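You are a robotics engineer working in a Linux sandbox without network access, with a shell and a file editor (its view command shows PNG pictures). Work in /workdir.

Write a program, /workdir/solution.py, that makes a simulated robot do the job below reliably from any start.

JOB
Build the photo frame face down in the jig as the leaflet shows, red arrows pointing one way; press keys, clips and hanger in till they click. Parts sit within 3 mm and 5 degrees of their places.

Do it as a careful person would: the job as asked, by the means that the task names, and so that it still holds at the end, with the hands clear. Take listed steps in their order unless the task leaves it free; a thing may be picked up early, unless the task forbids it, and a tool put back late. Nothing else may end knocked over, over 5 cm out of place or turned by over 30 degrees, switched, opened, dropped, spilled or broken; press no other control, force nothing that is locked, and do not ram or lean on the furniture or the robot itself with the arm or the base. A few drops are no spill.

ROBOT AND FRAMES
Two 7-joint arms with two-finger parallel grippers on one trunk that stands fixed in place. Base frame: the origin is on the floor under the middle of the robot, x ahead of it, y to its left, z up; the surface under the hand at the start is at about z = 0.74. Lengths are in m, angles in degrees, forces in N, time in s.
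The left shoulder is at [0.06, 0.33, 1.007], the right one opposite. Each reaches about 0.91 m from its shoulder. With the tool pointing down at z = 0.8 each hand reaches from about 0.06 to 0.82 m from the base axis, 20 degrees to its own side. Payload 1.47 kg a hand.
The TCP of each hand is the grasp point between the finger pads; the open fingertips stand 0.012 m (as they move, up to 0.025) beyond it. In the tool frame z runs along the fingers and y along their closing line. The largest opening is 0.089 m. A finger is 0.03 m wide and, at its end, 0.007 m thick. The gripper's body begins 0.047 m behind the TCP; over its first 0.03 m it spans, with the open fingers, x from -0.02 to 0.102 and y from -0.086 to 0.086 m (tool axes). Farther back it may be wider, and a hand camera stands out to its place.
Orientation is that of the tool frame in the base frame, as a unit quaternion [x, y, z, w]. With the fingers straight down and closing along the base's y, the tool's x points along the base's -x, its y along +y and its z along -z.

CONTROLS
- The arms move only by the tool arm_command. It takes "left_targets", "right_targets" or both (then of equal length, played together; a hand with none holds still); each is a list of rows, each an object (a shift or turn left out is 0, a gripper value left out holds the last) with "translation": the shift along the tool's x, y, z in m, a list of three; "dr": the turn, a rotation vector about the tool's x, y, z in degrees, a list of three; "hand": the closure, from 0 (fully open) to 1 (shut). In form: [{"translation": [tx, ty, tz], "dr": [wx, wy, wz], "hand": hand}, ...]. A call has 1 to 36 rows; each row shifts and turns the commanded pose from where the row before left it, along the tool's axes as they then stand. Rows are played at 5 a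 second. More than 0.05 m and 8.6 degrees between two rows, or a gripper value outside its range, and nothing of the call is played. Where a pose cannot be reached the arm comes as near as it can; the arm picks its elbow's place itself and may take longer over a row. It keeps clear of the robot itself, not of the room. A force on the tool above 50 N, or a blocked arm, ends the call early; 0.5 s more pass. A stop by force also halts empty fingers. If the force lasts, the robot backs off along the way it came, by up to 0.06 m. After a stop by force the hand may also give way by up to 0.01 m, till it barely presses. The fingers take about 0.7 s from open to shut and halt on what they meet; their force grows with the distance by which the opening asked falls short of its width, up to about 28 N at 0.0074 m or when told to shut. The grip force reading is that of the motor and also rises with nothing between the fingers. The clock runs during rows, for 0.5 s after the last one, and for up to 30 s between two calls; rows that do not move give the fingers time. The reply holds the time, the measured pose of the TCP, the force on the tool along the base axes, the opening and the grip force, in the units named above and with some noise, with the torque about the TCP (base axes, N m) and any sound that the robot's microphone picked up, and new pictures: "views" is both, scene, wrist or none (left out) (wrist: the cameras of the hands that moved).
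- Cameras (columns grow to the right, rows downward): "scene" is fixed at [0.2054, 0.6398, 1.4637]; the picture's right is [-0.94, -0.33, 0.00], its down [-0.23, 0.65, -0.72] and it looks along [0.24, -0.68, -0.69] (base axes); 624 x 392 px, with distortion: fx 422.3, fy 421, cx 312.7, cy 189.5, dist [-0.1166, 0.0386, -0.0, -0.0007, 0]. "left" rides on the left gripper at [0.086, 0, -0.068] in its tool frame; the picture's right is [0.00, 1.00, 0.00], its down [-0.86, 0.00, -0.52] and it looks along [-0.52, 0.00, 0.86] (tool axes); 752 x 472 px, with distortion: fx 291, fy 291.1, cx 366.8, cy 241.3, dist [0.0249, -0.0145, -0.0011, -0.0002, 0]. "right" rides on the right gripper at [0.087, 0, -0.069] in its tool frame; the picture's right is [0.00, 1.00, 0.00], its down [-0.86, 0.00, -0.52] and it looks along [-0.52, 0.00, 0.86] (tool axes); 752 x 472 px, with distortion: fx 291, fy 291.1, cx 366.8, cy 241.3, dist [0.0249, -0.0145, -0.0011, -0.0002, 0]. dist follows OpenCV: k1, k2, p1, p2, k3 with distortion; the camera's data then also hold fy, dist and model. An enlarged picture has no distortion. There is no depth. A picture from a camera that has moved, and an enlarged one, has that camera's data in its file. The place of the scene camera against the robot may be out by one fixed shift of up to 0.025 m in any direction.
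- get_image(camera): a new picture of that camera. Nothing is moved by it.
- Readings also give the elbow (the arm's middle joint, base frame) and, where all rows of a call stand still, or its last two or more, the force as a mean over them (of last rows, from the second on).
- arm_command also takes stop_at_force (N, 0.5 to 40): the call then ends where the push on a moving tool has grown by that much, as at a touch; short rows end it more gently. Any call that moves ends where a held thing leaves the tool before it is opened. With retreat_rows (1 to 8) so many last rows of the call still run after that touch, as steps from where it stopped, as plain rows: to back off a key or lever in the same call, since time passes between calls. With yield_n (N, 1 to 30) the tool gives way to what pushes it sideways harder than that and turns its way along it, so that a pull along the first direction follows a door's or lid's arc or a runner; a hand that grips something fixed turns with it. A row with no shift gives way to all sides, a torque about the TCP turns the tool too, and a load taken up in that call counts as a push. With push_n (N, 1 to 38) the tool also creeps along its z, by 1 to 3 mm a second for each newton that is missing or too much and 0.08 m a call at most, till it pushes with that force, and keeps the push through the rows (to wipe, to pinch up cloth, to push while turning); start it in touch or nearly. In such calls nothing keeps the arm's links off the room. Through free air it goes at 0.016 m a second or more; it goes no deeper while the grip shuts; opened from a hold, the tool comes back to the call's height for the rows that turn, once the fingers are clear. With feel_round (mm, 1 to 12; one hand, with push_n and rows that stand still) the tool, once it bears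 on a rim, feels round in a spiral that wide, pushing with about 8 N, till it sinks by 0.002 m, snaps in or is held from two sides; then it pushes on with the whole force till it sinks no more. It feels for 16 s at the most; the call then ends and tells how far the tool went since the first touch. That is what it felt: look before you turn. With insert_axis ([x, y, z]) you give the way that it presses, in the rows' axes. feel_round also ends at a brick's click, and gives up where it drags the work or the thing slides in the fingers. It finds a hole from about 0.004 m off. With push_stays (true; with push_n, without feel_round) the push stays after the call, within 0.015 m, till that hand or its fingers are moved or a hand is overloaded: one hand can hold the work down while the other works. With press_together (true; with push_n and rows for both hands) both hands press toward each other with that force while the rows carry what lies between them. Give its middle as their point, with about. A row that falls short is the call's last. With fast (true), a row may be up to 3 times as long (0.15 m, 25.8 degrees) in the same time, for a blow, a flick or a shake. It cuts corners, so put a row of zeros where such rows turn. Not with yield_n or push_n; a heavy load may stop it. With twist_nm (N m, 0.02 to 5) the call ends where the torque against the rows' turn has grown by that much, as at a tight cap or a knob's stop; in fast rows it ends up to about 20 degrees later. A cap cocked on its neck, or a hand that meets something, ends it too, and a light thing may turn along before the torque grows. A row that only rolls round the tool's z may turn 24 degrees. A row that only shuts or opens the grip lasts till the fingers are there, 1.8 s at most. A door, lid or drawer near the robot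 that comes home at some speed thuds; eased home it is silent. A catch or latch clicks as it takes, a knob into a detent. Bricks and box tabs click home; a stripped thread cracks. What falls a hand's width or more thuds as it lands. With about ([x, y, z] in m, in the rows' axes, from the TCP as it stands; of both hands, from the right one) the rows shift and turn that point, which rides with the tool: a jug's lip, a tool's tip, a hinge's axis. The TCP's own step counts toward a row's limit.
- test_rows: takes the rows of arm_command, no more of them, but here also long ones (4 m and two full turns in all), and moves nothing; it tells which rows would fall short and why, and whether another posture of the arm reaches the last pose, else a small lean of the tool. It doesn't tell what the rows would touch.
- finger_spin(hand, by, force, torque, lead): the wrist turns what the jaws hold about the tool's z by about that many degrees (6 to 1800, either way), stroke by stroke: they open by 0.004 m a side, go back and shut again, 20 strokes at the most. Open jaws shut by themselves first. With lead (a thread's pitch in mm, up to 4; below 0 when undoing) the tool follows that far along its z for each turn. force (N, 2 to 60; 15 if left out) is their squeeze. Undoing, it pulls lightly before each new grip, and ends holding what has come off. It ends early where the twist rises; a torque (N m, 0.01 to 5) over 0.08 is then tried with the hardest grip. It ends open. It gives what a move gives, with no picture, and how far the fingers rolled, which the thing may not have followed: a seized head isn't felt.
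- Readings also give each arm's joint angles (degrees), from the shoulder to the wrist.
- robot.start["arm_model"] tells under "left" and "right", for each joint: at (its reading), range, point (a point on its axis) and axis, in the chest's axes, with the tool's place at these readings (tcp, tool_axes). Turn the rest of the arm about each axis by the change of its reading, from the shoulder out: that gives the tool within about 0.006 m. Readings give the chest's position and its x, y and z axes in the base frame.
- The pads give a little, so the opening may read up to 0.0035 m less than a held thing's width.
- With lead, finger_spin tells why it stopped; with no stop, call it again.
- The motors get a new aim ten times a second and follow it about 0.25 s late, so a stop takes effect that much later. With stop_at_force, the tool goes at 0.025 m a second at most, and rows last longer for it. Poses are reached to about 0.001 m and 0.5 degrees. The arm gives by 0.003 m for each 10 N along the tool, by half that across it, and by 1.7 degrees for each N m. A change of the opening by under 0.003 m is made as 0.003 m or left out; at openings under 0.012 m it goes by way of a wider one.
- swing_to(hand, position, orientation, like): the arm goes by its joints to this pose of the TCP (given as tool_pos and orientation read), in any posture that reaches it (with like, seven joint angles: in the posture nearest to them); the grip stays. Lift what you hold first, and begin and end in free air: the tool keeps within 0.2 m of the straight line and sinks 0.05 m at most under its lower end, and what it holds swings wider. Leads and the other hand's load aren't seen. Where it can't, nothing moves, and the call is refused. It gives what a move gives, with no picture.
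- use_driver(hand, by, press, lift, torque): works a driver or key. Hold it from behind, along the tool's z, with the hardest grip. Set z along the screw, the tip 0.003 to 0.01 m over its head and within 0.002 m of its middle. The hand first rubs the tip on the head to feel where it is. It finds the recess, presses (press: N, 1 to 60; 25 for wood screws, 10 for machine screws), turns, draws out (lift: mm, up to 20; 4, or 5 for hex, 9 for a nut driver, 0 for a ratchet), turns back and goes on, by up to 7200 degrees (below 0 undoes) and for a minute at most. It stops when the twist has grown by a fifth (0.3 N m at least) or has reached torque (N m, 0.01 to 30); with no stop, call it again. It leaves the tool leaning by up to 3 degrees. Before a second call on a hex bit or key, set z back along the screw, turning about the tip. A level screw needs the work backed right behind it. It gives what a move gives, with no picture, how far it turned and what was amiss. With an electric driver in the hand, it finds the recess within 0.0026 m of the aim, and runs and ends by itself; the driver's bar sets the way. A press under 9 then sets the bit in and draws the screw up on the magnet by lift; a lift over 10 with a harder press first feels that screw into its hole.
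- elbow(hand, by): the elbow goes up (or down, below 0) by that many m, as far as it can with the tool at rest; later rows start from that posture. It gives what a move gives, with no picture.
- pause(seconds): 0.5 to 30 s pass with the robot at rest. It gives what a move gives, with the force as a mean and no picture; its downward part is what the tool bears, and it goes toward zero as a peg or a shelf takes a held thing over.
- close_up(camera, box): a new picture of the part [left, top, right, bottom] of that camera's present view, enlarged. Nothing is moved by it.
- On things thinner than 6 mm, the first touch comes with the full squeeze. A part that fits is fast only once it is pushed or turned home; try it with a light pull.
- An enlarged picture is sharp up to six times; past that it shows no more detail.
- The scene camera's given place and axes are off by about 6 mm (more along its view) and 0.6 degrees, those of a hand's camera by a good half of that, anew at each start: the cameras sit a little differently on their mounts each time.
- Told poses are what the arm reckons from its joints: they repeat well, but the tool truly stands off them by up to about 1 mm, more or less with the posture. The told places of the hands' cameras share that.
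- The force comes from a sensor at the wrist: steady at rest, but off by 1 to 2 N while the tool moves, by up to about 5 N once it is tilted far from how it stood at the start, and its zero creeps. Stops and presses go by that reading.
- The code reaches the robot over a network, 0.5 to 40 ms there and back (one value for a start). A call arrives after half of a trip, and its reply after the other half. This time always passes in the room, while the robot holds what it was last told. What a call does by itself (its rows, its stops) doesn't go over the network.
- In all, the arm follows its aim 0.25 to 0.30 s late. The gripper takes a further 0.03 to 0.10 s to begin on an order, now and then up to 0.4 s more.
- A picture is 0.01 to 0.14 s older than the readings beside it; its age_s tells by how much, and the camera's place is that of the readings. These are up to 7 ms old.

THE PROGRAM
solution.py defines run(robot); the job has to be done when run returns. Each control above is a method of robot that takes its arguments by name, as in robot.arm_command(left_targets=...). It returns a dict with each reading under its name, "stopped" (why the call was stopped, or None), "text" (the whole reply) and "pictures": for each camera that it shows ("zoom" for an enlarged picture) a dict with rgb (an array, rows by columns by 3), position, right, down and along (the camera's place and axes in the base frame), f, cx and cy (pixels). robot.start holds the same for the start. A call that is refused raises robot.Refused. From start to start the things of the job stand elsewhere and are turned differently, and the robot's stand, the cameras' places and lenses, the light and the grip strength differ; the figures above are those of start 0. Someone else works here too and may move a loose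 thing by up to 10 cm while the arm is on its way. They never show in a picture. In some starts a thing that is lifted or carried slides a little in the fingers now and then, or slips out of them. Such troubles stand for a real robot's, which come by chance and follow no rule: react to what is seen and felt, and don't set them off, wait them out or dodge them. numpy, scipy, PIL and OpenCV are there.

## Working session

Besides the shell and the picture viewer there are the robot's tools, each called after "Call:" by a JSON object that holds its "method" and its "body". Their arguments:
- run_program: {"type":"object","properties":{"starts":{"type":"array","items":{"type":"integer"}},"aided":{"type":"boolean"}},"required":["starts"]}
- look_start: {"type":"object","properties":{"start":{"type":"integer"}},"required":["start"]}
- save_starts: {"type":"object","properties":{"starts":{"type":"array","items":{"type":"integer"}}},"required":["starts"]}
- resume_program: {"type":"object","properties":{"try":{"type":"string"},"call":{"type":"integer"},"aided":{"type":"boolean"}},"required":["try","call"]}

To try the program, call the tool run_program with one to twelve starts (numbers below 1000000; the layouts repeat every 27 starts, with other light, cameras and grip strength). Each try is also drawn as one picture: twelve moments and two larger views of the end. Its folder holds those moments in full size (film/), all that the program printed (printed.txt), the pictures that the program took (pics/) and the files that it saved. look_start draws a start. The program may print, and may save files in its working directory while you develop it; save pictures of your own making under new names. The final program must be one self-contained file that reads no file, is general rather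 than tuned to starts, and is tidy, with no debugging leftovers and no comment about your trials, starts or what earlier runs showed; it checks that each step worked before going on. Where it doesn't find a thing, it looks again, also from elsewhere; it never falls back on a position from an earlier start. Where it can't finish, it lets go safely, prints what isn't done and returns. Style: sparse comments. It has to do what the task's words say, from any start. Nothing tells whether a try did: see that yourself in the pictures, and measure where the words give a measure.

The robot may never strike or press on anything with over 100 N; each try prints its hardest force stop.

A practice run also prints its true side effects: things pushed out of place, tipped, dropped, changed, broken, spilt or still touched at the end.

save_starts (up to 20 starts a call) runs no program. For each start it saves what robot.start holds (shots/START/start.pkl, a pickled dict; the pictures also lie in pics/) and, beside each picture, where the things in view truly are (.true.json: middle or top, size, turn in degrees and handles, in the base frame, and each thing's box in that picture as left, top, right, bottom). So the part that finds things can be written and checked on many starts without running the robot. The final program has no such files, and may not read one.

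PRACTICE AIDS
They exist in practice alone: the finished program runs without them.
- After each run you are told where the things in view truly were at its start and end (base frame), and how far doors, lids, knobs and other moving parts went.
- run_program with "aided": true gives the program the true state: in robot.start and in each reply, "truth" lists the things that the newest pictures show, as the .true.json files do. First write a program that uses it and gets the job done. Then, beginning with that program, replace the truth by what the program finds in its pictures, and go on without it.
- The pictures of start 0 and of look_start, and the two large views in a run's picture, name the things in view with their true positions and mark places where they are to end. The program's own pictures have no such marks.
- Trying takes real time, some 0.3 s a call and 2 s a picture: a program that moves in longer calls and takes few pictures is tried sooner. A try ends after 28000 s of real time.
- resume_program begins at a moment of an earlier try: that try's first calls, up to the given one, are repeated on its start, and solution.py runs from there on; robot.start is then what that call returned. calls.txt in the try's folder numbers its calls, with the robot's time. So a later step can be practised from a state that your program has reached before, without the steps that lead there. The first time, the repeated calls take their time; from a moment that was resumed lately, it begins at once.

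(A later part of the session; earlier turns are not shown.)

Call:
{"method": "run_program", "body": {"starts": [270,271,272,273,274,275,276,277,278,279,280,281]}}

```text
start 270: the program ran to its end; ended at 1794 s after 1038 calls; force stops 0; side effects: none; picture: runs/048_start270/film.png
truly, at the start (base frame, m): short frame rail middle [0.555, 0.155, 0.759], turned 0.0 degrees; long frame rail middle [0.555, 0.083, 0.759], turned 0.0 degrees; short frame rail middle [0.555, 0.227, 0.759], turned 0.0 degrees; long frame rail middle [0.555, 0.299, 0.759], turned 0.0 degrees; small glass pane middle [0.63, -0.297, 0.775], turned 0.0 degrees; mounted photo middle [0.5, -0.297, 0.775], turned 0.0 degrees; photo back middle [0.57, -0.452, 0.776], turned -90.0 degrees; bow tie key middle [0.511, 0.342, 0.755], turned -149.0 degrees; back clip middle [0.334, 0.028, 0.745], turned 136.0 degrees; bow tie key middle [0.377, 0.052, 0.755], turned 133.0 degrees; back clip middle [0.334, -0.396, 0.745], turned -170.0 degrees; bow tie key middle [0.379, 0.261, 0.755], turned -180.0 degrees; back clip middle [0.426, -0.48, 0.754], turned 168.0 degrees; bow tie key middle [0.407, 0.323, 0.755], turned -90.0 degrees; back clip middle [0.485, -0.458, 0.754], turned -148.0 degrees; toothed brass hanger middle [0.663, -0.413, 0.754], turned 42.0 degrees
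truly, at the end (base frame, m): short frame rail middle [0.634, -0.082, 0.768], turned -90.0 degrees; long frame rail middle [0.545, -0.146, 0.768], turned 180.0 degrees; short frame rail middle [0.456, -0.082, 0.768], turned 90.0 degrees; long frame rail middle [0.545, -0.018, 0.768], turned 0.0 degrees; small glass pane middle [0.545, -0.083, 0.771], turned 90.0 degrees; mounted photo middle [0.544, -0.081, 0.773], turned -90.0 degrees; photo back middle [0.545, -0.083, 0.776], turned -90.0 degrees; bow tie key middle [0.453, -0.015, 0.772], turned -89.0 degrees; back clip middle [0.545, -0.136, 0.78], turned 180.0 degrees; bow tie key middle [0.637, -0.149, 0.772], turned 90.0 degrees; back clip middle [0.545, -0.028, 0.78], turned 0.0 degrees; bow tie key middle [0.637, -0.015, 0.772], turned 1.0 degrees; back clip middle [0.466, -0.082, 0.78], turned 90.0 degrees; bow tie key middle [0.453, -0.149, 0.772], turned -2.0 degrees; back clip middle [0.624, -0.082, 0.78], turned -90.0 degrees; toothed brass hanger middle [0.595, -0.083, 0.779], turned 90.0 degrees
The frame is built.
calls 1038 pics 148 t 1794 cpu 81 real 3290

start 271: the program ran to its end; ended at 1933 s after 1155 calls; force stops 0; side effects: none; picture: runs/048_start271/film.png
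truly, at the start (base frame, m): short frame rail middle [0.505, 0.205, 0.759], turned 0.0 degrees; long frame rail middle [0.295, 0.081, 0.75], turned 90.0 degrees; short frame rail middle [0.505, 0.277, 0.759], turned 0.0 degrees; long frame rail middle [0.505, 0.349, 0.759], turned 0.0 degrees; small glass pane middle [0.58, -0.247, 0.775], turned 0.0 degrees; mounted photo middle [0.45, -0.247, 0.775], turned 0.0 degrees; photo back middle [0.52, -0.402, 0.776], turned -90.0 degrees; bow tie key middle [0.396, 0.255, 0.755], turned -106.0 degrees; back clip middle [0.292, -0.157, 0.745], turned -178.0 degrees; bow tie key middle [0.347, 0.412, 0.746], turned 49.0 degrees; back clip middle [0.614, -0.419, 0.754], turned 125.0 degrees; bow tie key middle [0.328, 0.291, 0.755], turned 20.0 degrees; back clip middle [0.608, -0.393, 0.754], turned -77.0 degrees; bow tie key middle [0.594, 0.395, 0.755], turned -54.0 degrees; back clip middle [0.574, -0.16, 0.754], turned 130.0 degrees; toothed brass hanger middle [0.513, -0.48, 0.748], turned 124.0 degrees
truly, at the end (base frame, m): short frame rail middle [0.585, -0.032, 0.768], turned -90.0 degrees; long frame rail middle [0.495, -0.096, 0.768], turned 180.0 degrees; short frame rail middle [0.406, -0.031, 0.768], turned 90.0 degrees; long frame rail middle [0.495, 0.033, 0.768], turned 0.0 degrees; small glass pane middle [0.496, -0.032, 0.771], turned 90.0 degrees; mounted photo middle [0.495, -0.031, 0.773], turned -90.0 degrees; photo back middle [0.496, -0.031, 0.776], turned -90.0 degrees; bow tie key middle [0.588, -0.099, 0.772], turned 90.0 degrees; back clip middle [0.495, 0.023, 0.78], turned 0.0 degrees; bow tie key middle [0.403, 0.036, 0.772], turned 90.0 degrees; back clip middle [0.416, -0.031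, 0.78], turned 90.0 degrees; bow tie key middle [0.587, 0.036, 0.772], turned -180.0 degrees; back clip middle [0.575, -0.032, 0.78], turned -90.0 degrees; bow tie key middle [0.403, -0.098, 0.772], turned -179.0 degrees; back clip middle [0.495, -0.086, 0.78], turned 180.0 degrees; toothed brass hanger middle [0.546, -0.031, 0.779], turned -90.0 degrees
Looking again: the key slipped out.
Looking again: the key was the wrong way up.
The frame is built.
calls 1155 pics 174 t 1933 cpu 62 real 3473

start 272: the program ran to its end; ended at 3166 s after 1839 calls; force stops 0; side effects: none; picture: runs/048_start272/film.png
truly, at the start (base frame, m): short frame rail middle [0.455, 0.155, 0.759], turned 0.0 degrees; long frame rail middle [0.455, 0.083, 0.759], turned 0.0 degrees; short frame rail middle [0.52, 0.218, 0.759], turned 173.0 degrees; long frame rail middle [0.412, 0.364, 0.759], turned 130.0 degrees; small glass pane middle [0.53, -0.297, 0.775], turned 0.0 degrees; mounted photo middle [0.4, -0.297, 0.775], turned 0.0 degrees; photo back middle [0.47, -0.452, 0.776], turned -90.0 degrees; bow tie key middle [0.336, 0.136, 0.755], turned -129.0 degrees; back clip middle [0.258, -0.034, 0.746], turned -180.0 degrees; bow tie key middle [0.267, 0.36, 0.745], turned -9.0 degrees; back clip middle [0.37, -0.451, 0.754], turned -58.0 degrees; bow tie key middle [0.253, 0.267, 0.746], turned 113.0 degrees; back clip middle [0.434, -0.208, 0.754], turned -96.0 degrees; bow tie key middle [0.337, 0.238, 0.755], turned 15.0 degrees; back clip middle [0.301, -0.452, 0.764], turned 20.0 degrees; toothed brass hanger middle [0.247, -0.205, 0.744], turned -125.0 degrees
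truly, at the end (base frame, m): short frame rail middle [0.535, -0.081, 0.768], turned -90.0 degrees; long frame rail middle [0.446, -0.146, 0.768], turned -180.0 degrees; short frame rail middle [0.356, -0.082, 0.768], turned 90.0 degrees; long frame rail middle [0.445, -0.018, 0.768], turned 0.0 degrees; small glass pane middle [0.445, -0.083, 0.771], turned 90.0 degrees; mounted photo middle [0.446, -0.081, 0.773], turned -90.0 degrees; photo back middle [0.444, -0.081, 0.776], turned -90.0 degrees; bow tie key middle [0.538, -0.148, 0.772], turned -90.0 degrees; back clip middle [0.445, -0.028, 0.78], turned 0.0 degrees; bow tie key middle [0.353, -0.015, 0.772], turned -90.0 degrees; back clip middle [0.524, -0.081, 0.78], turned -90.0 degrees; bow tie key middle [0.354, -0.149, 0.772], turned -179.0 degrees; back clip middle [0.446, -0.136, 0.78], turned -180.0 degrees; bow tie key middle [0.537, -0.014, 0.772], turned 180.0 degrees; back clip middle [0.366, -0.082, 0.78], turned 91.0 degrees; toothed brass hanger middle [0.494, -0.081, 0.779], turned -90.0 degrees
Looking again: the long rail slipped out.
Looking again: the long rail slipped out.
Looking again: the short rail slipped out.
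Looking again: the key slipped out.
Looking again: the key was the wrong way up.
Looking again: the fingers did not close on the key.
Looking again: the key was the wrong way up.
Looking again: left arm finds no way to [ 0.48 -0.05  0.92].
Looking again: the key was the wrong way up.
Looking again: the fingers did not close on the key.
Looking again: the key was the wrong way up.
Looking again: the clip has slid in the fingers.
The frame is built.
calls 1834 pics 260 t 3166 cpu 192 real 5039

start 273: the program ran to its end; ended at 1876 s after 1062 calls; force stops 0; side effects: none; picture: runs/048_start273/film.png
truly, at the start (base frame, m): short frame rail middle [0.605, 0.205, 0.759], turned 0.0 degrees; long frame rail middle [0.605, 0.133, 0.759], turned 0.0 degrees; short frame rail middle [0.605, 0.277, 0.759], turned 0.0 degrees; long frame rail middle [0.638, 0.391, 0.759], turned 179.0 degrees; small glass pane middle [0.68, -0.247, 0.775], turned 0.0 degrees; mounted photo middle [0.55, -0.247, 0.775], turned 0.0 degrees; photo back middle [0.62, -0.402, 0.776], turned -90.0 degrees; bow tie key middle [0.495, 0.257, 0.755], turned 106.0 degrees; back clip middle [0.383, -0.41, 0.745], turned 68.0 degrees; bow tie key middle [0.4, 0.111, 0.746], turned -116.0 degrees; back clip middle [0.471, -0.475, 0.741], turned -105.0 degrees; bow tie key middle [0.686, 0.332, 0.755], turned -81.0 degrees; back clip middle [0.718, -0.415, 0.754], turned 30.0 degrees; bow tie key middle [0.744, 0.135, 0.755], turned -61.0 degrees; back clip middle [0.515, -0.377, 0.754], turned -42.0 degrees; toothed brass hanger middle [0.402, -0.143, 0.75], turned -166.0 degrees
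truly, at the end (base frame, m): short frame rail middle [0.685, -0.031, 0.768], turned -90.0 degrees; long frame rail middle [0.595, -0.095, 0.768], turned 180.0 degrees; short frame rail middle [0.507, -0.031, 0.768], turned 90.0 degrees; long frame rail middle [0.596, 0.033, 0.768], turned 0.0 degrees; small glass pane middle [0.596, -0.03, 0.771], turned 90.0 degrees; mounted photo middle [0.596, -0.032, 0.773], turned -90.0 degrees; photo back middle [0.595, -0.031, 0.776], turned -90.0 degrees; bow tie key middle [0.688, 0.036, 0.772], turned -1.0 degrees; back clip middle [0.675, -0.031, 0.78], turned -90.0 degrees; bow tie key middle [0.504, 0.036, 0.772], turned -90.0 degrees; back clip middle [0.517, -0.031, 0.78], turned 90.0 degrees; bow tie key middle [0.503, -0.098, 0.772], turned 179.0 degrees; back clip middle [0.596, 0.023, 0.78], turned -1.0 degrees; back clip middle [0.595, -0.085, 0.78], turned -180.0 degrees; toothed brass hanger middle [0.645, -0.031, 0.779], turned -90.0 degrees; keepsake button middle [0.433, 0.488, 0.75], turned -90.0 degrees
The frame is built.
calls 1062 pics 156 t 1876 cpu 117 real 3393

start 274: the program ran to its end; ended at 2217 s after 1310 calls; force stops 0; side effects: none; picture: runs/048_start274/film.png
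truly, at the start (base frame, m): short frame rail middle [0.655, 0.255, 0.759], turned 0.0 degrees; long frame rail middle [0.655, 0.183, 0.759], turned 0.0 degrees; short frame rail middle [0.615, 0.322, 0.759], turned 11.0 degrees; long frame rail middle [0.548, 0.433, 0.759], turned -172.0 degrees; small glass pane middle [0.73, -0.197, 0.775], turned 0.0 degrees; mounted photo middle [0.6, -0.197, 0.775], turned 0.0 degrees; photo back middle [0.67, -0.352, 0.776], turned -90.0 degrees; bow tie key middle [0.453, 0.13, 0.745], turned -77.0 degrees; back clip middle [0.538, -0.306, 0.754], turned -25.0 degrees; bow tie key middle [0.48, 0.191, 0.755], turned 60.0 degrees; back clip middle [0.453, 0.016, 0.745], turned -65.0 degrees; bow tie key middle [0.518, 0.254, 0.755], turned 127.0 degrees; back clip middle [0.561, -0.398, 0.754], turned -63.0 degrees; bow tie key middle [0.765, 0.236, 0.755], turned -144.0 degrees; back clip middle [0.453, -0.072, 0.748], turned 166.0 degrees; toothed brass hanger middle [0.667, -0.234, 0.754], turned 76.0 degrees
truly, at the end (base frame, m): short frame rail middle [0.735, 0.017, 0.768], turned -90.0 degrees; long frame rail middle [0.646, -0.047, 0.768], turned -180.0 degrees; short frame rail middle [0.556, 0.018, 0.768], turned 90.0 degrees; long frame rail middle [0.645, 0.082, 0.768], turned 0.0 degrees; small glass pane middle [0.645, 0.018, 0.771], turned 90.0 degrees; mounted photo middle [0.646, 0.017, 0.773], turned -90.0 degrees; photo back middle [0.646, 0.016, 0.776], turned -90.0 degrees; bow tie key middle [0.553, 0.085, 0.772], turned 91.0 degrees; back clip middle [0.725, 0.017, 0.78], turned -90.0 degrees; bow tie key middle [0.554, -0.05, 0.772], turned 1.0 degrees; back clip middle [0.645, 0.072, 0.78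], turned 0.0 degrees; bow tie key middle [0.737, 0.084, 0.772], turned -179.0 degrees; back clip middle [0.566, 0.018, 0.78], turned 90.0 degrees; back clip middle [0.646, -0.037, 0.78], turned -180.0 degrees; toothed brass hanger middle [0.696, 0.016, 0.779], turned -89.0 degrees; keepsake button middle [0.483, 0.538, 0.75], turned -90.0 degrees
Looking again: the long rail slipped out.
Looking again: the key was the wrong way up.
Looking again: the clip slipped out.
Looking again: the hanger slipped out.
The frame is built.
calls 1305 pics 186 t 2217 cpu 84 real 3874

start 275: the program ran to its end; ended at 2089 s after 1228 calls; force stops 0; side effects: none; picture: runs/048_start275/film.png
truly, at the start (base frame, m): short frame rail middle [0.605, 0.305, 0.759], turned 0.0 degrees; long frame rail middle [0.605, 0.233, 0.759], turned 0.0 degrees; short frame rail middle [0.605, 0.377, 0.759], turned 0.0 degrees; long frame rail middle [0.605, 0.449, 0.759], turned 0.0 degrees; small glass pane middle [0.68, -0.147, 0.775], turned 0.0 degrees; mounted photo middle [0.55, -0.147, 0.775], turned 0.0 degrees; photo back middle [0.62, -0.302, 0.776], turned -90.0 degrees; bow tie key middle [0.613, 0.494, 0.755], turned -109.0 degrees; back clip middle [0.498, -0.308, 0.754], turned 177.0 degrees; bow tie key middle [0.491, 0.317, 0.755], turned 150.0 degrees; back clip middle [0.489, -0.246, 0.754], turned 149.0 degrees; bow tie key middle [0.406, 0.166, 0.745], turned 106.0 degrees; back clip middle [0.734, -0.272, 0.754], turned 31.0 degrees; bow tie key middle [0.429, 0.12, 0.755], turned -59.0 degrees; back clip middle [0.4, -0.019, 0.745], turned -8.0 degrees; toothed brass hanger middle [0.595, -0.371, 0.749], turned 46.0 degrees
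truly, at the end (base frame, m): short frame rail middle [0.685, 0.068, 0.768], turned -90.0 degrees; long frame rail middle [0.596, 0.004, 0.768], turned -180.0 degrees; short frame rail middle [0.507, 0.068, 0.768], turned 90.0 degrees; long frame rail middle [0.596, 0.132, 0.768], turned 0.0 degrees; small glass pane middle [0.597, 0.068, 0.771], turned 90.0 degrees; mounted photo middle [0.596, 0.067, 0.773], turned -90.0 degrees; photo back middle [0.597, 0.067, 0.776], turned -90.0 degrees; bow tie key middle [0.504, 0.001, 0.772], turned 179.0 degrees; back clip middle [0.517, 0.068, 0.78], turned 90.0 degrees; bow tie key middle [0.688, 0.135, 0.772], turned 179.0 degrees; back clip middle [0.596, 0.122, 0.78], turned 0.0 degrees; bow tie key middle [0.504, 0.135, 0.772], turned 91.0 degrees; back clip middle [0.675, 0.068, 0.78], turned -90.0 degrees; bow tie key middle [0.688, 0.001, 0.772], turned -90.0 degrees; back clip middle [0.596, 0.014, 0.78], turned -180.0 degrees; toothed brass hanger middle [0.647, 0.067, 0.779], turned -91.0 degrees
Looking again: the key was the wrong way up.
The frame is built.
calls 1227 pics 167 t 2089 cpu 102 real 3714

start 276: the program ran to its end; ended at 1833 s after 1105 calls; force stops 0; side effects: none; picture: runs/048_start276/film.png
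truly, at the start (base frame, m): short frame rail middle [0.455, 0.105, 0.759], turned 0.0 degrees; long frame rail middle [0.455, 0.033, 0.759], turned 0.0 degrees; short frame rail middle [0.455, 0.177, 0.759], turned 0.0 degrees; long frame rail middle [0.444, 0.278, 0.759], turned 173.0 degrees; small glass pane middle [0.53, -0.347, 0.775], turned 0.0 degrees; mounted photo middle [0.4, -0.347, 0.775], turned 0.0 degrees; photo back middle [0.47, -0.502, 0.776], turned -90.0 degrees; bow tie key middle [0.35, 0.116, 0.755], turned 180.0 degrees; back clip middle [0.248, -0.511, 0.745], turned -169.0 degrees; bow tie key middle [0.281, 0.202, 0.755], turned -25.0 degrees; back clip middle [0.56, -0.461, 0.754], turned -63.0 degrees; bow tie key middle [0.266, -0.069, 0.755], turned 145.0 degrees; back clip middle [0.231, -0.3, 0.745], turned 128.0 degrees; bow tie key middle [0.253, 0.113, 0.746], turned 32.0 degrees; back clip middle [0.275, -0.457, 0.754], turned 24.0 degrees; toothed brass hanger middle [0.336, -0.493, 0.754], turned -70.0 degrees
truly, at the end (base frame, m): short frame rail middle [0.535, -0.131, 0.768], turned -90.0 degrees; long frame rail middle [0.446, -0.196, 0.768], turned -180.0 degrees; short frame rail middle [0.357, -0.132, 0.768], turned 90.0 degrees; long frame rail middle [0.447, -0.067, 0.768], turned 0.0 degrees; small glass pane middle [0.446, -0.132, 0.771], turned -90.0 degrees; mounted photo middle [0.447, -0.131, 0.773], turned -90.0 degrees; photo back middle [0.445, -0.132, 0.776], turned -90.0 degrees; bow tie key middle [0.539, -0.064, 0.772], turned 180.0 degrees; back clip middle [0.367, -0.132, 0.78], turned 90.0 degrees; bow tie key middle [0.354, -0.199, 0.772], turned 0.0 degrees; back clip middle [0.447,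 -0.077, 0.78], turned 0.0 degrees; bow tie key middle [0.538, -0.198, 0.772], turned -91.0 degrees; back clip middle [0.446, -0.186, 0.78], turned -180.0 degrees; bow tie key middle [0.354, -0.065, 0.772], turned 90.0 degrees; back clip middle [0.525, -0.131, 0.78], turned -90.0 degrees; toothed brass hanger middle [0.495, -0.132, 0.779], turned 90.0 degrees
The frame is built.
calls 1105 pics 155 t 1833 cpu 52 real 3299

start 277: the program ran to its end; ended at 2440 s after 1372 calls; force stops 0; side effects: none; picture: runs/048_start277/film.png
truly, at the start (base frame, m): short frame rail middle [0.655, 0.255, 0.759], turned 0.0 degrees; long frame rail middle [0.606, 0.186, 0.759], turned 1.0 degrees; short frame rail middle [0.676, 0.325, 0.759], turned 9.0 degrees; long frame rail middle [0.655, 0.399, 0.759], turned 0.0 degrees; small glass pane middle [0.73, -0.197, 0.775], turned 0.0 degrees; mounted photo middle [0.6, -0.197, 0.775], turned 0.0 degrees; photo back middle [0.67, -0.352, 0.776], turned -90.0 degrees; bow tie key middle [0.472, 0.358, 0.755], turned 13.0 degrees; back clip middle [0.762, -0.316, 0.754], turned 54.0 degrees; bow tie key middle [0.569, 0.462, 0.745], turned -178.0 degrees; back clip middle [0.664, -0.105, 0.754], turned 76.0 degrees; bow tie key middle [0.472, 0.166, 0.755], turned -19.0 degrees; back clip middle [0.56, -0.312, 0.754], turned 57.0 degrees; bow tie key middle [0.542, 0.318, 0.755], turned 138.0 degrees; back clip middle [0.433, -0.409, 0.745], turned 173.0 degrees; toothed brass hanger middle [0.487, -0.417, 0.752], turned 87.0 degrees
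truly, at the end (base frame, m): short frame rail middle [0.735, 0.017, 0.768], turned -90.0 degrees; long frame rail middle [0.646, -0.047, 0.768], turned -180.0 degrees; short frame rail middle [0.557, 0.018, 0.768], turned 90.0 degrees; long frame rail middle [0.646, 0.081, 0.768], turned 0.0 degrees; small glass pane middle [0.645, 0.018, 0.771], turned 90.0 degrees; mounted photo middle [0.645, 0.016, 0.773], turned -90.0 degrees; photo back middle [0.646, 0.017, 0.776], turned -90.0 degrees; back clip middle [0.725, 0.017, 0.78], turned -90.0 degrees; bow tie key middle [0.554, 0.085, 0.772], turned 90.0 degrees; back clip middle [0.646, -0.037, 0.78], turned -180.0 degrees; bow tie key middle [0.738, -0.05, 0.772], turned -90.0 degrees; back clip middle [0.646, 0.071, 0.78], turned 0.0 degrees; bow tie key middle [0.738, 0.084, 0.772], turned 0.0 degrees; back clip middle [0.567, 0.018, 0.78], turned 91.0 degrees; toothed brass hanger middle [0.696, 0.017, 0.779], turned 90.0 degrees; keepsake button middle [0.483, 0.538, 0.75], turned -90.0 degrees
Looking again: the short rail slipped out.
Looking again: the key was the wrong way up.
Looking again: the clip slipped out.
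Looking again: the clip has slid in the fingers.
The frame is built.
calls 1370 pics 193 t 2440 cpu 108 real 4192

start 278: the program ran to its end; ended at 2106 s after 1244 calls; force stops 0; side effects: none; picture: runs/048_start278/film.png
truly, at the start (base frame, m): short frame rail middle [0.455, 0.105, 0.759], turned 0.0 degrees; long frame rail middle [0.352, 0.038, 0.759], turned 176.0 degrees; short frame rail middle [0.339, 0.172, 0.759], turned 5.0 degrees; long frame rail middle [0.455, 0.249, 0.759], turned 0.0 degrees; small glass pane middle [0.53, -0.347, 0.775], turned 0.0 degrees; mounted photo middle [0.4, -0.347, 0.775], turned 0.0 degrees; photo back middle [0.47, -0.502, 0.776], turned -90.0 degrees; bow tie key middle [0.25, 0.238, 0.745], turned 76.0 degrees; back clip middle [0.285, -0.067, 0.754], turned -15.0 degrees; bow tie key middle [0.495, 0.31, 0.746], turned 57.0 degrees; back clip middle [0.235, -0.52, 0.745], turned 104.0 degrees; bow tie key middle [0.338, 0.112, 0.755], turned -28.0 degrees; back clip middle [0.247, -0.369, 0.748], turned 156.0 degrees; bow tie key middle [0.503, 0.206, 0.755], turned -88.0 degrees; back clip middle [0.272, -0.158, 0.754], turned 28.0 degrees; toothed brass hanger middle [0.414, -0.577, 0.744], turned -180.0 degrees
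truly, at the end (base frame, m): short frame rail middle [0.535, -0.132, 0.768], turned -90.0 degrees; long frame rail middle [0.446, -0.197, 0.768], turned 180.0 degrees; short frame rail middle [0.357, -0.132, 0.768], turned 90.0 degrees; long frame rail middle [0.446, -0.068, 0.768], turned 0.0 degrees; small glass pane middle [0.445, -0.133, 0.771], turned -90.0 degrees; mounted photo middle [0.446, -0.132, 0.773], turned -90.0 degrees; photo back middle [0.446, -0.132, 0.776], turned -90.0 degrees; bow tie key middle [0.354, -0.199, 0.772], turned 2.0 degrees; back clip middle [0.446, -0.078, 0.78], turned 0.0 degrees; bow tie key middle [0.354, -0.065, 0.772], turned 90.0 degrees; back clip middle [0.367, -0.132, 0.78], turned 90.0 degrees; bow tie key middle [0.538, -0.199, 0.772], turned -89.0 degrees; back clip middle [0.446, -0.187, 0.78], turned 180.0 degrees; bow tie key middle [0.538, -0.065, 0.772], turned 180.0 degrees; back clip middle [0.525, -0.132, 0.78], turned -90.0 degrees; toothed brass hanger middle [0.496, -0.132, 0.779], turned 90.0 degrees
Looking again: the fingers met something on their way.
Looking again: the key was the wrong way up.
The frame is built.
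calls 1244 pics 167 t 2106 cpu 86 real 3706

start 279: the program ran to its end; ended at 2112 s after 1199 calls; force stops 0; side effects: none; picture: runs/048_start279/film.png
truly, at the start (base frame, m): short frame rail middle [0.605, 0.155, 0.759], turned 0.0 degrees; long frame rail middle [0.605, 0.083, 0.759], turned 0.0 degrees; short frame rail middle [0.605, 0.227, 0.759], turned 0.0 degrees; long frame rail middle [0.651, 0.299, 0.759], turned 13.0 degrees; small glass pane middle [0.68, -0.297, 0.775], turned 0.0 degrees; mounted photo middle [0.55, -0.297, 0.775], turned 0.0 degrees; photo back middle [0.62, -0.452, 0.776], turned -90.0 degrees; bow tie key middle [0.455, 0.33, 0.755], turned 96.0 degrees; back clip middle [0.551, -0.21, 0.754], turned -120.0 degrees; bow tie key middle [0.401, 0.006, 0.745], turned 103.0 degrees; back clip middle [0.522, -0.495, 0.754], turned -82.0 degrees; bow tie key middle [0.403, 0.134, 0.746], turned 41.0 degrees; back clip middle [0.463, -0.522, 0.745], turned 84.0 degrees; bow tie key middle [0.402, 0.314, 0.746], turned 136.0 degrees; back clip middle [0.395, -0.442, 0.745], turned 116.0 degrees; toothed brass hanger middle [0.439, -0.527, 0.75], turned -76.0 degrees
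truly, at the end (base frame, m): short frame rail middle [0.683, -0.083, 0.768], turned -90.0 degrees; long frame rail middle [0.594, -0.147, 0.768], turned -180.0 degrees; short frame rail middle [0.505, -0.083, 0.768], turned 90.0 degrees; long frame rail middle [0.594, -0.019, 0.768], turned 0.0 degrees; small glass pane middle [0.593, -0.082, 0.771], turned 90.0 degrees; mounted photo middle [0.594, -0.083, 0.773], turned -90.0 degrees; photo back middle [0.593, -0.083, 0.776], turned -90.0 degrees; bow tie key middle [0.686, -0.15, 0.772], turned 89.0 degrees; back clip middle [0.594, -0.137, 0.78], turned -180.0 degrees; bow tie key middle [0.686, -0.016, 0.772], turned 179.0 degrees; back clip middle [0.673, -0.083, 0.78], turned -90.0 degrees; bow tie key middle [0.502, -0.15, 0.772], turned -1.0 degrees; back clip middle [0.515, -0.083, 0.78], turned 90.0 degrees; bow tie key middle [0.502, -0.016, 0.772], turned 90.0 degrees; back clip middle [0.594, -0.029, 0.78], turned 0.0 degrees; toothed brass hanger middle [0.643, -0.083, 0.779], turned -89.0 degrees
Looking again: the key was the wrong way up.
Looking again: left arm finds no way to [ 0.68 -0.08  0.84].
The frame is built.
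calls 1194 pics 165 t 2112 cpu 101 real 3674

start 280: the program ran to its end; ended at 1800 s after 1085 calls; force stops 0; side effects: none; picture: runs/048_start280/film.png
truly, at the start (base frame, m): short frame rail middle [0.505, 0.155, 0.759], turned 0.0 degrees; long frame rail middle [0.505, 0.083, 0.759], turned 0.0 degrees; short frame rail middle [0.463, 0.234, 0.759], turned -178.0 degrees; long frame rail middle [0.571, 0.311, 0.759], turned 4.0 degrees; small glass pane middle [0.58, -0.297, 0.775], turned 0.0 degrees; mounted photo middle [0.45, -0.297, 0.775], turned 0.0 degrees; photo back middle [0.52, -0.452, 0.776], turned -90.0 degrees; bow tie key middle [0.425, 0.364, 0.748], turned 173.0 degrees; back clip middle [0.303, 0.04, 0.745], turned -154.0 degrees; bow tie key middle [0.609, 0.216, 0.755], turned 42.0 degrees; back clip middle [0.295, -0.362, 0.748], turned 118.0 degrees; bow tie key middle [0.299, 0.342, 0.746], turned 2.0 degrees; back clip middle [0.328, -0.183, 0.754], turned 1.0 degrees; bow tie key middle [0.415, 0.308, 0.755], turned -132.0 degrees; back clip middle [0.418, -0.466, 0.754], turned -136.0 degrees; toothed brass hanger middle [0.418, -0.53, 0.745], turned -14.0 degrees
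truly, at the end (base frame, m): short frame rail middle [0.585, -0.082, 0.768], turned -90.0 degrees; long frame rail middle [0.496, -0.146, 0.768], turned -180.0 degrees; short frame rail middle [0.407, -0.082, 0.768], turned 90.0 degrees; long frame rail middle [0.496, -0.018, 0.768], turned 0.0 degrees; small glass pane middle [0.497, -0.083, 0.771], turned 90.0 degrees; mounted photo middle [0.495, -0.081, 0.773], turned -90.0 degrees; photo back middle [0.496, -0.082, 0.776], turned -90.0 degrees; bow tie key middle [0.404, -0.015, 0.772], turned 90.0 degrees; back clip middle [0.496, -0.028, 0.78], turned 0.0 degrees; bow tie key middle [0.588, -0.149, 0.772], turned 90.0 degrees; back clip middle [0.496, -0.136, 0.78], turned -180.0 degrees; bow tie key middle [0.404, -0.149, 0.772], turned 0.0 degrees; back clip middle [0.575, -0.082, 0.78], turned -90.0 degrees; bow tie key middle [0.588, -0.015, 0.772], turned 178.0 degrees; back clip middle [0.417, -0.082, 0.78], turned 90.0 degrees; toothed brass hanger middle [0.546, -0.082, 0.779], turned -89.0 degrees
The frame is built.
calls 1085 pics 150 t 1800 cpu 50 real 3266

start 281: the program ran to its end; ended at 1815 s after 1071 calls; force stops 0; side effects: none; picture: runs/048_start281/film.png
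truly, at the start (base frame, m): short frame rail middle [0.505, 0.205, 0.759], turned 0.0 degrees; long frame rail middle [0.505, 0.133, 0.759], turned 0.0 degrees; short frame rail middle [0.505, 0.277, 0.759], turned 0.0 degrees; long frame rail middle [0.505, 0.349, 0.759], turned 0.0 degrees; small glass pane middle [0.58, -0.247, 0.775], turned 0.0 degrees; mounted photo middle [0.45, -0.247, 0.775], turned 0.0 degrees; photo back middle [0.52, -0.402, 0.776], turned -90.0 degrees; bow tie key middle [0.499, 0.413, 0.746], turned 76.0 degrees; back clip middle [0.304, -0.379, 0.745], turned -162.0 degrees; bow tie key middle [0.395, 0.262, 0.755], turned -167.0 degrees; back clip middle [0.287, -0.213, 0.745], turned 72.0 degrees; bow tie key middle [0.316, -0.017, 0.755], turned 48.0 degrees; back clip middle [0.409, -0.363, 0.754], turned 94.0 degrees; bow tie key middle [0.337, 0.337, 0.755], turned -83.0 degrees; back clip middle [0.567, -0.492, 0.745], turned 56.0 degrees; toothed brass hanger middle [0.465, -0.478, 0.745], turned 13.0 degrees
truly, at the end (base frame, m): short frame rail middle [0.585, -0.032, 0.768], turned -90.0 degrees; long frame rail middle [0.496, -0.097, 0.768], turned -180.0 degrees; short frame rail middle [0.407, -0.033, 0.768], turned 90.0 degrees; long frame rail middle [0.496, 0.032, 0.768], turned 0.0 degrees; small glass pane middle [0.497, -0.033, 0.771], turned 90.0 degrees; mounted photo middle [0.495, -0.032, 0.773], turned -90.0 degrees; photo back middle [0.495, -0.033, 0.776], turned -90.0 degrees; bow tie key middle [0.403, 0.034, 0.772], turned 90.0 degrees; back clip middle [0.575, -0.032, 0.78], turned -90.0 degrees; bow tie key middle [0.588, 0.035, 0.772], turned -180.0 degrees; back clip middle [0.496, -0.087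, 0.78], turned 180.0 degrees; bow tie key middle [0.588, -0.099, 0.772], turned 89.0 degrees; back clip middle [0.496, 0.022, 0.78], turned 0.0 degrees; back clip middle [0.417, -0.033, 0.78], turned 90.0 degrees; toothed brass hanger middle [0.545, -0.033, 0.779], turned -89.0 degrees
The frame is built.
calls 1071 pics 150 t 1815 cpu 70 real 3284
```

```bash
cd /workdir; ls runs/048_start273 runs/048_start273/film; python3 - <<'EOF'
import cv2,numpy as np,glob
ims=[]
for n in (273,274,277):
    fs=sorted(glob.glob(f'/workdir/runs/048_start{n}/pics/*.png'),key=lambda f:int(f.split('/')[-1].split('_')[0]))
    ims.append(np.hstack([cv2.resize(cv2.imread(f),(640,400),interpolation=cv2.INTER_AREA) for f in fs[-2:]]))
cv2.imwrite('/tmp/m.png',np.vstack(ims))
EOF
for n in 273 274 277; do grep -c -i "heard.*\(click\|snap\)" runs/048_start$n/log.txt; done
```

```text
runs/048_start273:
calls.txt
d.pkl
f.pkl
film
film.png
log.txt
pics
printed.txt
solution.py

runs/048_start273/film:
00_0s.png
01_46s.png
02_103s.png
03_182s.png
04_297s.png
05_454s.png
06_656s.png
07_806s.png
08_994s.png
09_1293s.png
10_1600s.png
11_1876s.png
9
9
9
```

View /tmp/m.png

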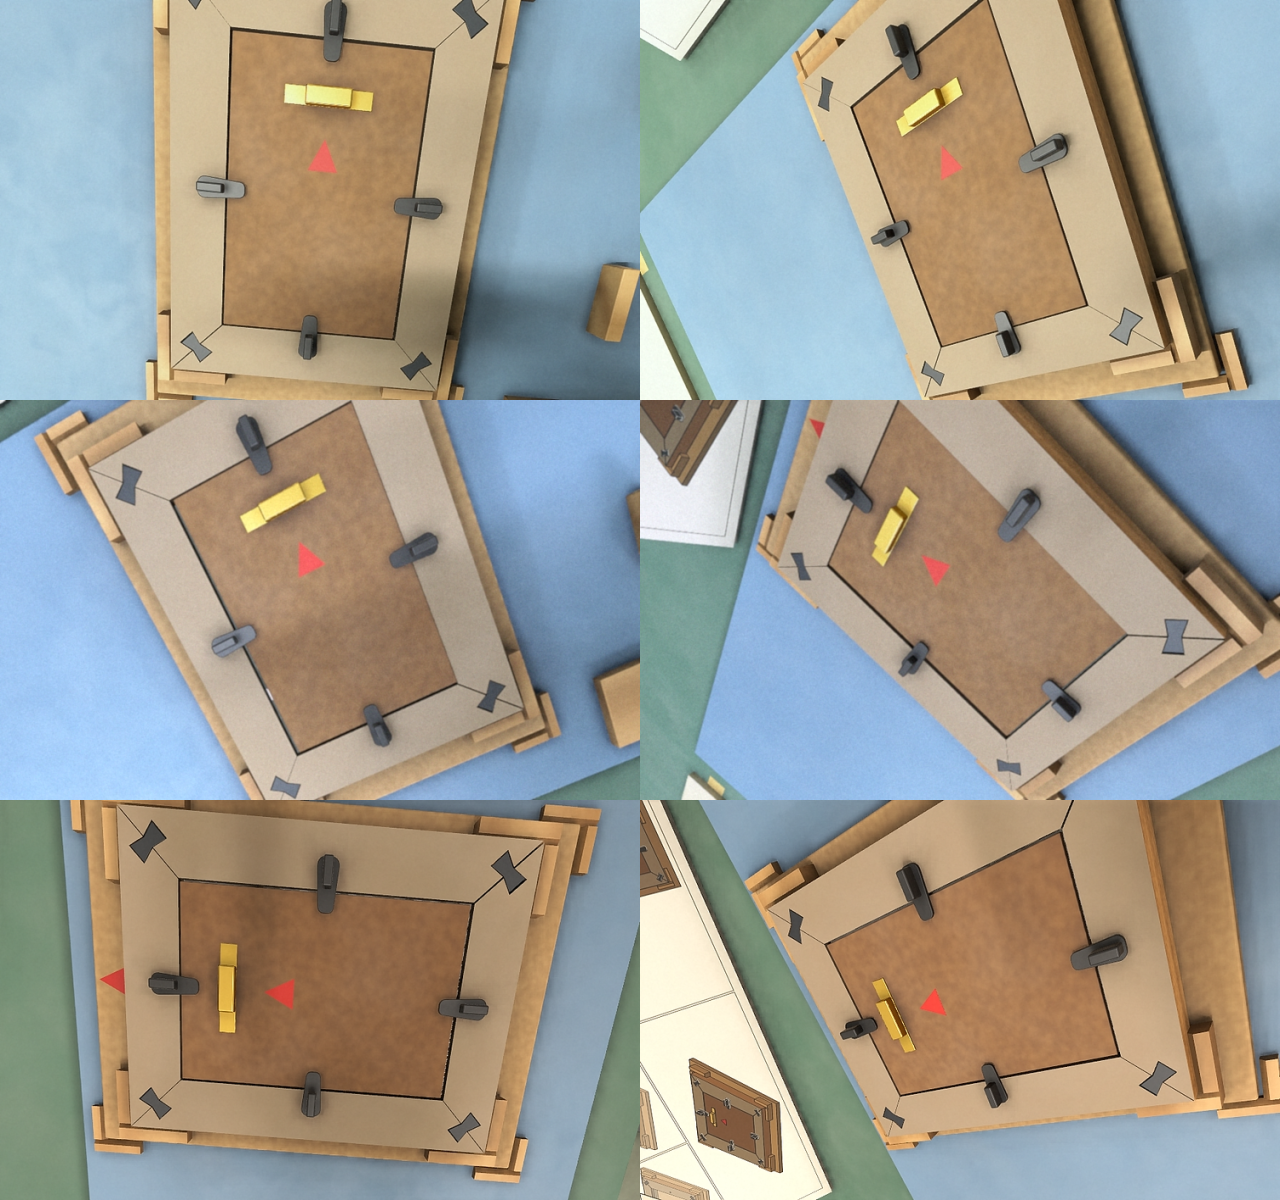

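View /workdir/runs/048_start274/film.png

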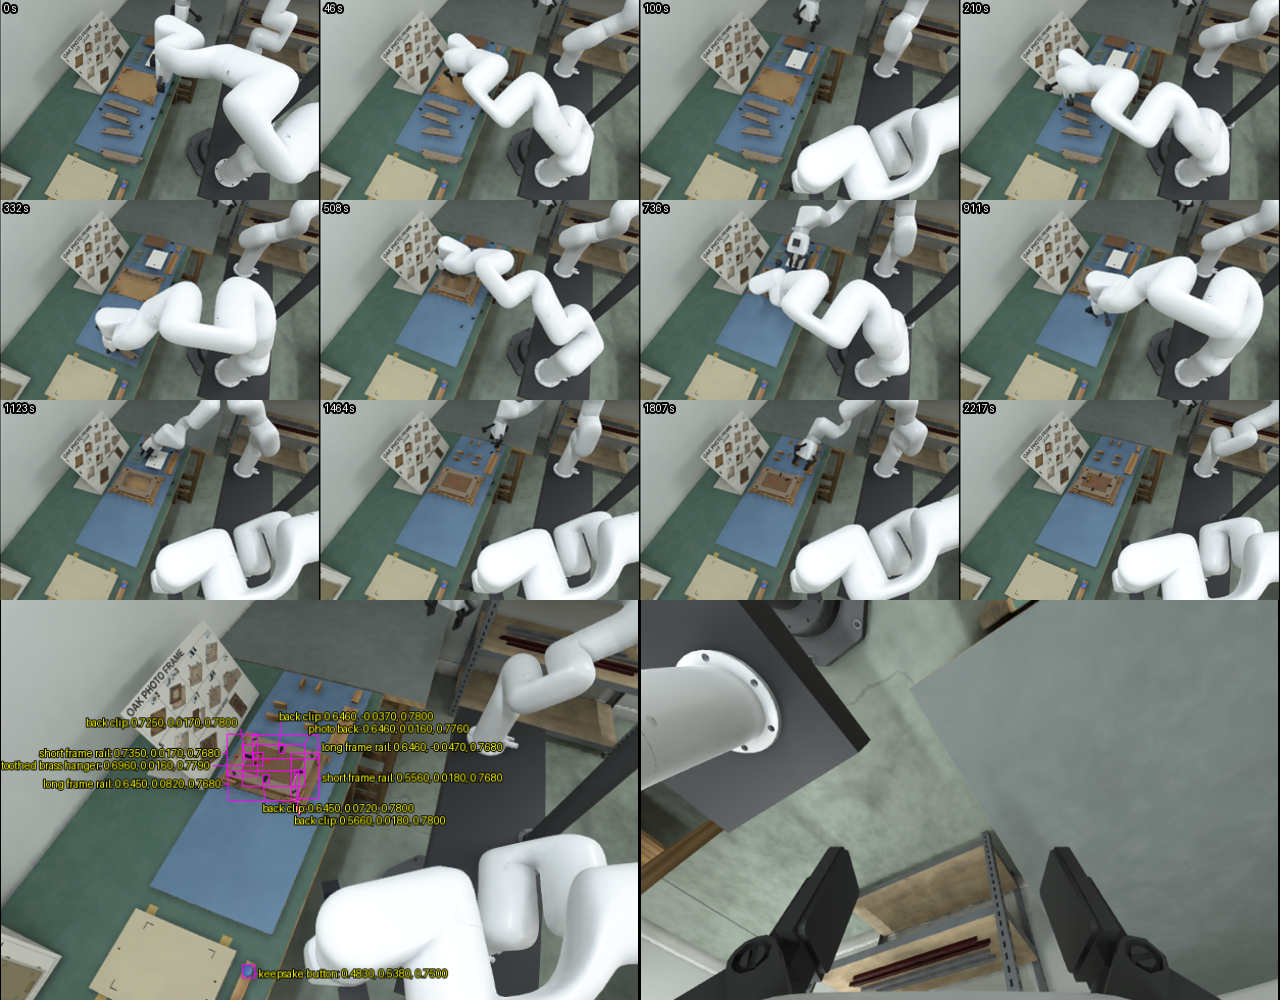

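```bash
cd /workdir && cat dev/lg.sh; bash dev/lg.sh 048_start272 | awk '/key/{f=1} f' | cut -c1-170 | head -130
```

```text
# usage: lg.sh RUN  -> condensed log
grep -v "swing_to\|\[4\] \|direct_grasp\|\[1\] \|\[2\] \|\[3\] \|\[13\]\|\[22\]\|> gather\|< gather\|> inspect_small\|> handover" /workdir/runs/$1/log.txt | sed 's/stopped in row \([0-9]*\) (.* hand): the force on the tool changed by as much as was asked/STOP\1/; s/  */ /g; s/\[ /[/g' | awk '/^ ?fit[0-9]* /{k=$2 $3 $4; if(k==p)next; p=k} !/^ ?fit[0-9]* /{p=""} {print}' | cut -c1-210
 < inspect_small <key [-108. 321. 6.] up [0. -0. 1.] > 1.2s
 < inspect_small <key [-192. 350. -3.] up [-0. -0.01 1. ] > 1.6s
 < inspect_small <key [-109. 219. 7.] up [-0. -0. 1.] > 1.2s
 < inspect_small <clip [-187. 49. -3.] up [-0.67 -0.17 0.72] > 12.6s
 < inspect_small <key [-179. 443. -4.] up [-0. -1. -0.01] > 1.6s
> pick #146 <long rail [10. 165. 10.] up [-0. 0. 1.] > <G left w30.0 1.79 z[0. 0. -1.] in[-0. 3. 38.67]>
 fit0 long rail [v41 v42] 0.99 [-0.05 0.15 0.12] [-0.08 -0.28 0.04] 
 # 156 l [3.5] [455.7 85.5 788.3] [0.0, 0.0, -0.1] 0.0356 
 shut 0.03 [0.4 0.3 -0.1]
 # 160 l [12] [455. 85.9 796.9] [0.3, -0.1, -0.5] 0.03 
> put_rail #161 left T[0. -64. 10.]
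 fit1 marks [v43 v44] 0.97 [-0.5 0.55 0.06] [0. -0. 0.09] 
 fit8 long rail [v45] 0.97 [-0.09 -0.16 0.35] [-0.44 0.01 -0.13] 
 # 174 l [5] [445.6 -150.4 811.2] [0.0, 0.1, -0.4] 0.03 
 # 175 l [5] [446. -148.1 808.5] [0.3, 0.2, -0.8] 0.03 
 # 176 l [5] [446. -148.8 796.9] [0.0, 0.3, 0.0] 0.03 STOP16
< put_rail True 0.3s
> pick #179 <long rail [-33. 447. 10.] up [-0. -0.01 1. ] > <G left w30.0 1.83 z[0. 0. -1.] in[-0. 3. 38.67]>
 fit9 long rail [v46 v47] 0.98 [-0.01 -0.4 0.1 ] [0.09 0.16 0.02] 
 # 192 l [3.5] [409.7 362.3 786.9] [0.3, 0.2, -0.1] 0.036 
 shut 0.03 [0.3 0. -0.1]
 # 195 l [12] [409.6 362.2 796.6] [0.3, 0.1, -0.7] 0.03 
> put_rail #196 left T[0. 64. 10.]
 # 200 l [] [444.2 -16.2 842.4] [-0.1, 0.1, 0.3] 0.0 stopped in row 4 (left hand): the held thing left the tool
!!! Looking again: the long rail slipped out.
> inspect_fallen #201 [-2. 63. 14.] long rail
< inspect_fallen None 7.0s
> pick #207 <long rail [-1. 52. 20.] up [-0. -0.05 1. ] > <G right w30.0 1.78 z[0. 0. -1.] in[-0. 3. 38.67]>
 fit10 long rail [v51 v52] 1.00 [-1.29 0.7 -1.42] [0.28 0.07 -0.26] 
 # 222 r [3.5] [443.7 -26.2 795.8] [-0.1, -0.6, -0.6] 0.0356 
 shut 0.03 [-0.1 -0.7 -0.2]
 # 226 r [12] [443.6 -24.4 804.2] [-0.3, -0.6, -0.4] 0.03 
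> put_rail #227 right T[0. 64. 10.]
 # 228 r [] [393.9 -13.9 849.4] [-0.3, -0.6, -0.3] 0.0 stopped in row 4 (right hand): the held thing left the tool
!!! Looking again: the long rail slipped out.
> inspect_fallen #229 [-51. 65. 15.] long rail
< inspect_fallen None 7.7s
> pick #235 <long rail [-43. 61. 28.] up [-0.09 0.09 0.99] > <G right w30.0 1.78 z[0. 0. -1.] in[-0. 3. 38.67]>
 fit11 long rail [v55 v56] 0.99 [-0.11 0.18 -0.07] [0.01 0.06 0.1 ] 
 # 247 r [3.5] [403.4 -20.1 803.2] [0.1, -0.8, -0.1] 0.0356 
 shut 0.03 [-0.1 -1.1 0.1]
 # 250 r [12] [402.9 -19.5 812.8] [-0.1, -0.9, -0.7] 0.03 
> put_rail #251 right T[0. 64. 10.]
 fit12 marks [v57 v58] 0.93 [-0.18 -0.47 0.75] [-0.01 0.01 -0.23] 
 fit19 long rail [v59] 0.96 [0.07 -0.12 0.4 ] [-0.36 0.17 0.12] 
 # 264 r [5] [445. -13.9 809.7] [-0.2, -0.7, -0.5] 0.03 
 # 265 r [5] [445.3 -15.8 808.2] [-0.2, -0.8, -0.8] 0.03 
 # 266 r [5] [444.6 -15.7 805.6] [-1.0, -0.9, -0.1] 0.03 STOP4
 wiggle [0.7 0.4 -1.6] [-0.5 -0.7 -0.8]
 # 269 r [6] [445.2 -15.2 796. ] [-0.1, -0.8, 0.4] 0.03 STOP12
< put_rail True 0.2s
> pick #272 <short rail [10. 237. 12.] up [-0. 0.01 1. ] > <G left w30.0 1.82 z[0. 0. -1.] in[0. 3. 38.67]>
 fit20 short rail [v60 v61] 1.00 [-0.2 0.39 0.19] [-0.36 -0.34 0.03] 
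 # 283 l [3.5] [454.7 158.6 787.7] [0.6, -0.2, -0.5] 0.0348 
 shut 0.03 [0.3 0.1 -0.5]
 # 287 l [12] [454.9 157.7 796.3] [0.4, 0.2, -0.8] 0.03 
> put_rail #288 left T[89. 0. 10.]
 # 289 l [] [489.4 77.5 840.1] [0.6, 0.1, -0.8] 0.0 stopped in row 8 (left hand): the held thing left the tool
!!! Looking again: the short rail slipped out.
> inspect_fallen #290 [42. 157. 4.] short rail
< inspect_fallen None 6.7s
> pick #296 <short rail [35. 179. 10.] up [0. 0.05 1. ] > <G left w30.0 1.80 z[0. 0. -1.] in[0. 3. 38.67]>
 fit21 short rail [v64 v65] 1.00 [-0.22 0.3 0.55] [-1.05 0.36 0.07] 
 # 308 l [3.5] [481.1 98.5 787.5] [0.2, 0.2, -0.3] 0.0356 
 shut 0.03 [0.4 0.3 -0.2]
 # 310 l [12] [480.9 98.7 796.1] [0.3, 0.2, -0.9] 0.03 
> put_rail #311 left T[89. 0. 10.]
 fit22 marks [v66 v67] 0.95 [0.43 0.65 0.35] [0. 0. -0.08] 
 fit29 short rail [v68] 0.94 [-0.02 -0.14 -0.15] [-0.46 -0.28 -0.25] 
 # 324 l [5] [540.3 -81.3 810.3] [0.4, 0.2, -0.9] 0.03 
 # 325 l [5] [538. -81.1 808.1] [0.6, -0.3, -0.8] 0.03 
 # 326 l [5] [538.2 -82.1 796.6] [0.1, -0.1, 0.3] 0.03 STOP16
< put_rail True 0.3s
> pick #329 <short rail [75. 301. 10.] up [-0. -0.01 1. ] > <G left w30.0 1.80 z[0. 0. -1.] in[-0. -3. 38.67]>
 fit30 short rail [v69 v70] 0.99 [-0.04 -0.36 0.07] [-0.45 0.02 -0.02] 
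 # 338 l [3.5] [520. 214.9 787.8] [0.3, 0.1, -0.4] 0.036 
 shut 0.03 [0.1 0.3 0.2]
 # 342 l [12] [519.7 215.2 796.3] [0.0, 0.1, -0.9] 0.03 
> put_rail #343 left T[-89. 0. 10.]
 fit31 marks [v71 v72] 0.99 [0.37 0.83 -0.17] [0. 0. -0.] 
 fit38 short rail [v73] 0.98 [-0.3 -0.05 0.13] [-0.14 -0.2 -0.06] 
 # 356 l [5] [352.1 -81.3 810.4] [0.1, 0.2, -0.9] 0.03 
 # 357 l [5] [354.5 -81.7 808. ] [0.1, 0.1, -0.8] 0.03 
 # 358 l [5] [354.6 -81.2 807.1] [0.2, 0.1, -0.8] 0.03 STOP4
 wiggle [0. 0.2 -2.7] [0.1 -0.5 -0.9]
 # 360 l [6] [354.5 -81.9 796.5] [0.0, 0.1, 1.0] 0.03 STOP12
< put_rail True 0.3s
> misplaced #363 4
 fit39 marks [v74 v75] 0.96 [0.17 -0.4 0.17] [-0.02 0.03 -0.03] 
 fit46 long rail [v74 v75] 0.99 [-0.69 0.31 -0.91] [-0.35 -0.2 0.09] 
 fit48 short rail [v74 v75] 0.99 [0.3 0.48 -1.09] [0.16 -0.13 0.04] 
< misplaced [] 0.9s
> pick #372 <key [-109. 218. 9.] up [0. 0. 1.] > <G left w9.7 1.83 z[0. 0. -1.] in[5. 0. 24.99]>
 fit50 key [v76 v77] 0.92 [0.08 -0.16 -0.56] [-0.54 0.81 0. ] 
 # 385 l [3.5] [341.5 137. 779.5] [0.4, 0.5, -0.3] 0.0152 
 shut 0.01 [0.2 0.3 -0.4]
 # 389 l [12] [341. 137.2 789. ] [0.2, 0.0, -0.3] 0.01 
> put_small #390 left T[92. -67. 24.]
 fit58 marks [v78 v79] 0.95 [0.43 0.19 -0.64] [0.06 -0.01 -0.02] 
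 fit65 key [v80] 0.82 [0.09 0.03 -0.02] [-0.76 0.89 0.12] 
 pecks key left 1 [0.3 -0.3 5.7]
 # 404 l [8] [541.1 -146.3 803.3] [0.6, 0.1, 7.6] 0.01 
< put_small True 0.4s
heights right [0.81] lean 0
> pick #422 <key [-108. 320. 8.] up [0. -0. 1.] > <G left w15.8 1.75 z[0. 0. -1.] in[6. 0. 25.14]>
 fit66 key [v81 v82] 0.99 [-0.03 -0.25 0.43] [-0.71 0.28 -0.01] 
 # 435 l [3.5] [339.9 244.3 780.7] [0.0, 0.4, -0.4] 0.0208 
 shut 0.016 [0. 0.1 -0.5]
 # 439 l [12] [339.9 243.5 788.8] [0.3, 0.0, -0.6] 0.016 
> put_small #440 left T[92. 67. 24.]
 fit67 marks [v83 v84] 0.84 [0.62 1.34 0.17] [-0.02 0. 0.02] 
 fit74 key [v85] 0.78 [0.26 0.02 0.02] [0.05 -1.2 0.16] 
 pecks key left 1 [0.1 0.2 6.7]
 # 454 l [8] [533.5 -18.7 803.5] [-1.2, 1.0, 9.6] 0.016 
< put_small True 0.4s
heights left [1.] lean 0
> pick #471 <key [-192. 350. -3.] up [-0. -0.01 1. ] > <G right w15.8 1.12 z[0. -0.17 -0.98] in[14. 0. 25.59]>
 fit75 key [v86 v87] 0.94 [-0.83 -0.86 -1.49] [-0.11 -0.09 -0.22] 
 # 486 r [3.5] [243.5 268.9 771.6] [-0.4, -0.8, -0.4] 0.0208 
 shut 0.016 [-0.4 -0.9 -0.4]
 # 490 r [12] [243.9 270.1 781.6] [-0.5, -0.7, -0.5] 0.016 
> put_small #491 right T[-92. -67. 24.]
 fit76 marks [v88 v89] 0.97 [0.38 -0.68 0.13] [-0.08 0.06 0.08] 
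 fit83 key [v90] 0.93 [0.2 0.02 -0.09] [0.04 0.14 0.03] 
 pecks key right 1 [-0.1 -0.1 6.2]
 # 501 r [8] [346.2 -155.7 804.3] [-0.6, -2.9, 9.1] 0.016 
< put_small True 0.5s
heights right [0.99] lean 0
< handover_grasps None 8.2s
> pick #517 <key [-179. 441. -2.] up [-0. -1. -0.01] > <G left w15.8 1.43 z[0. 0.94 0.35] in[6. 0. 23.8]>
```

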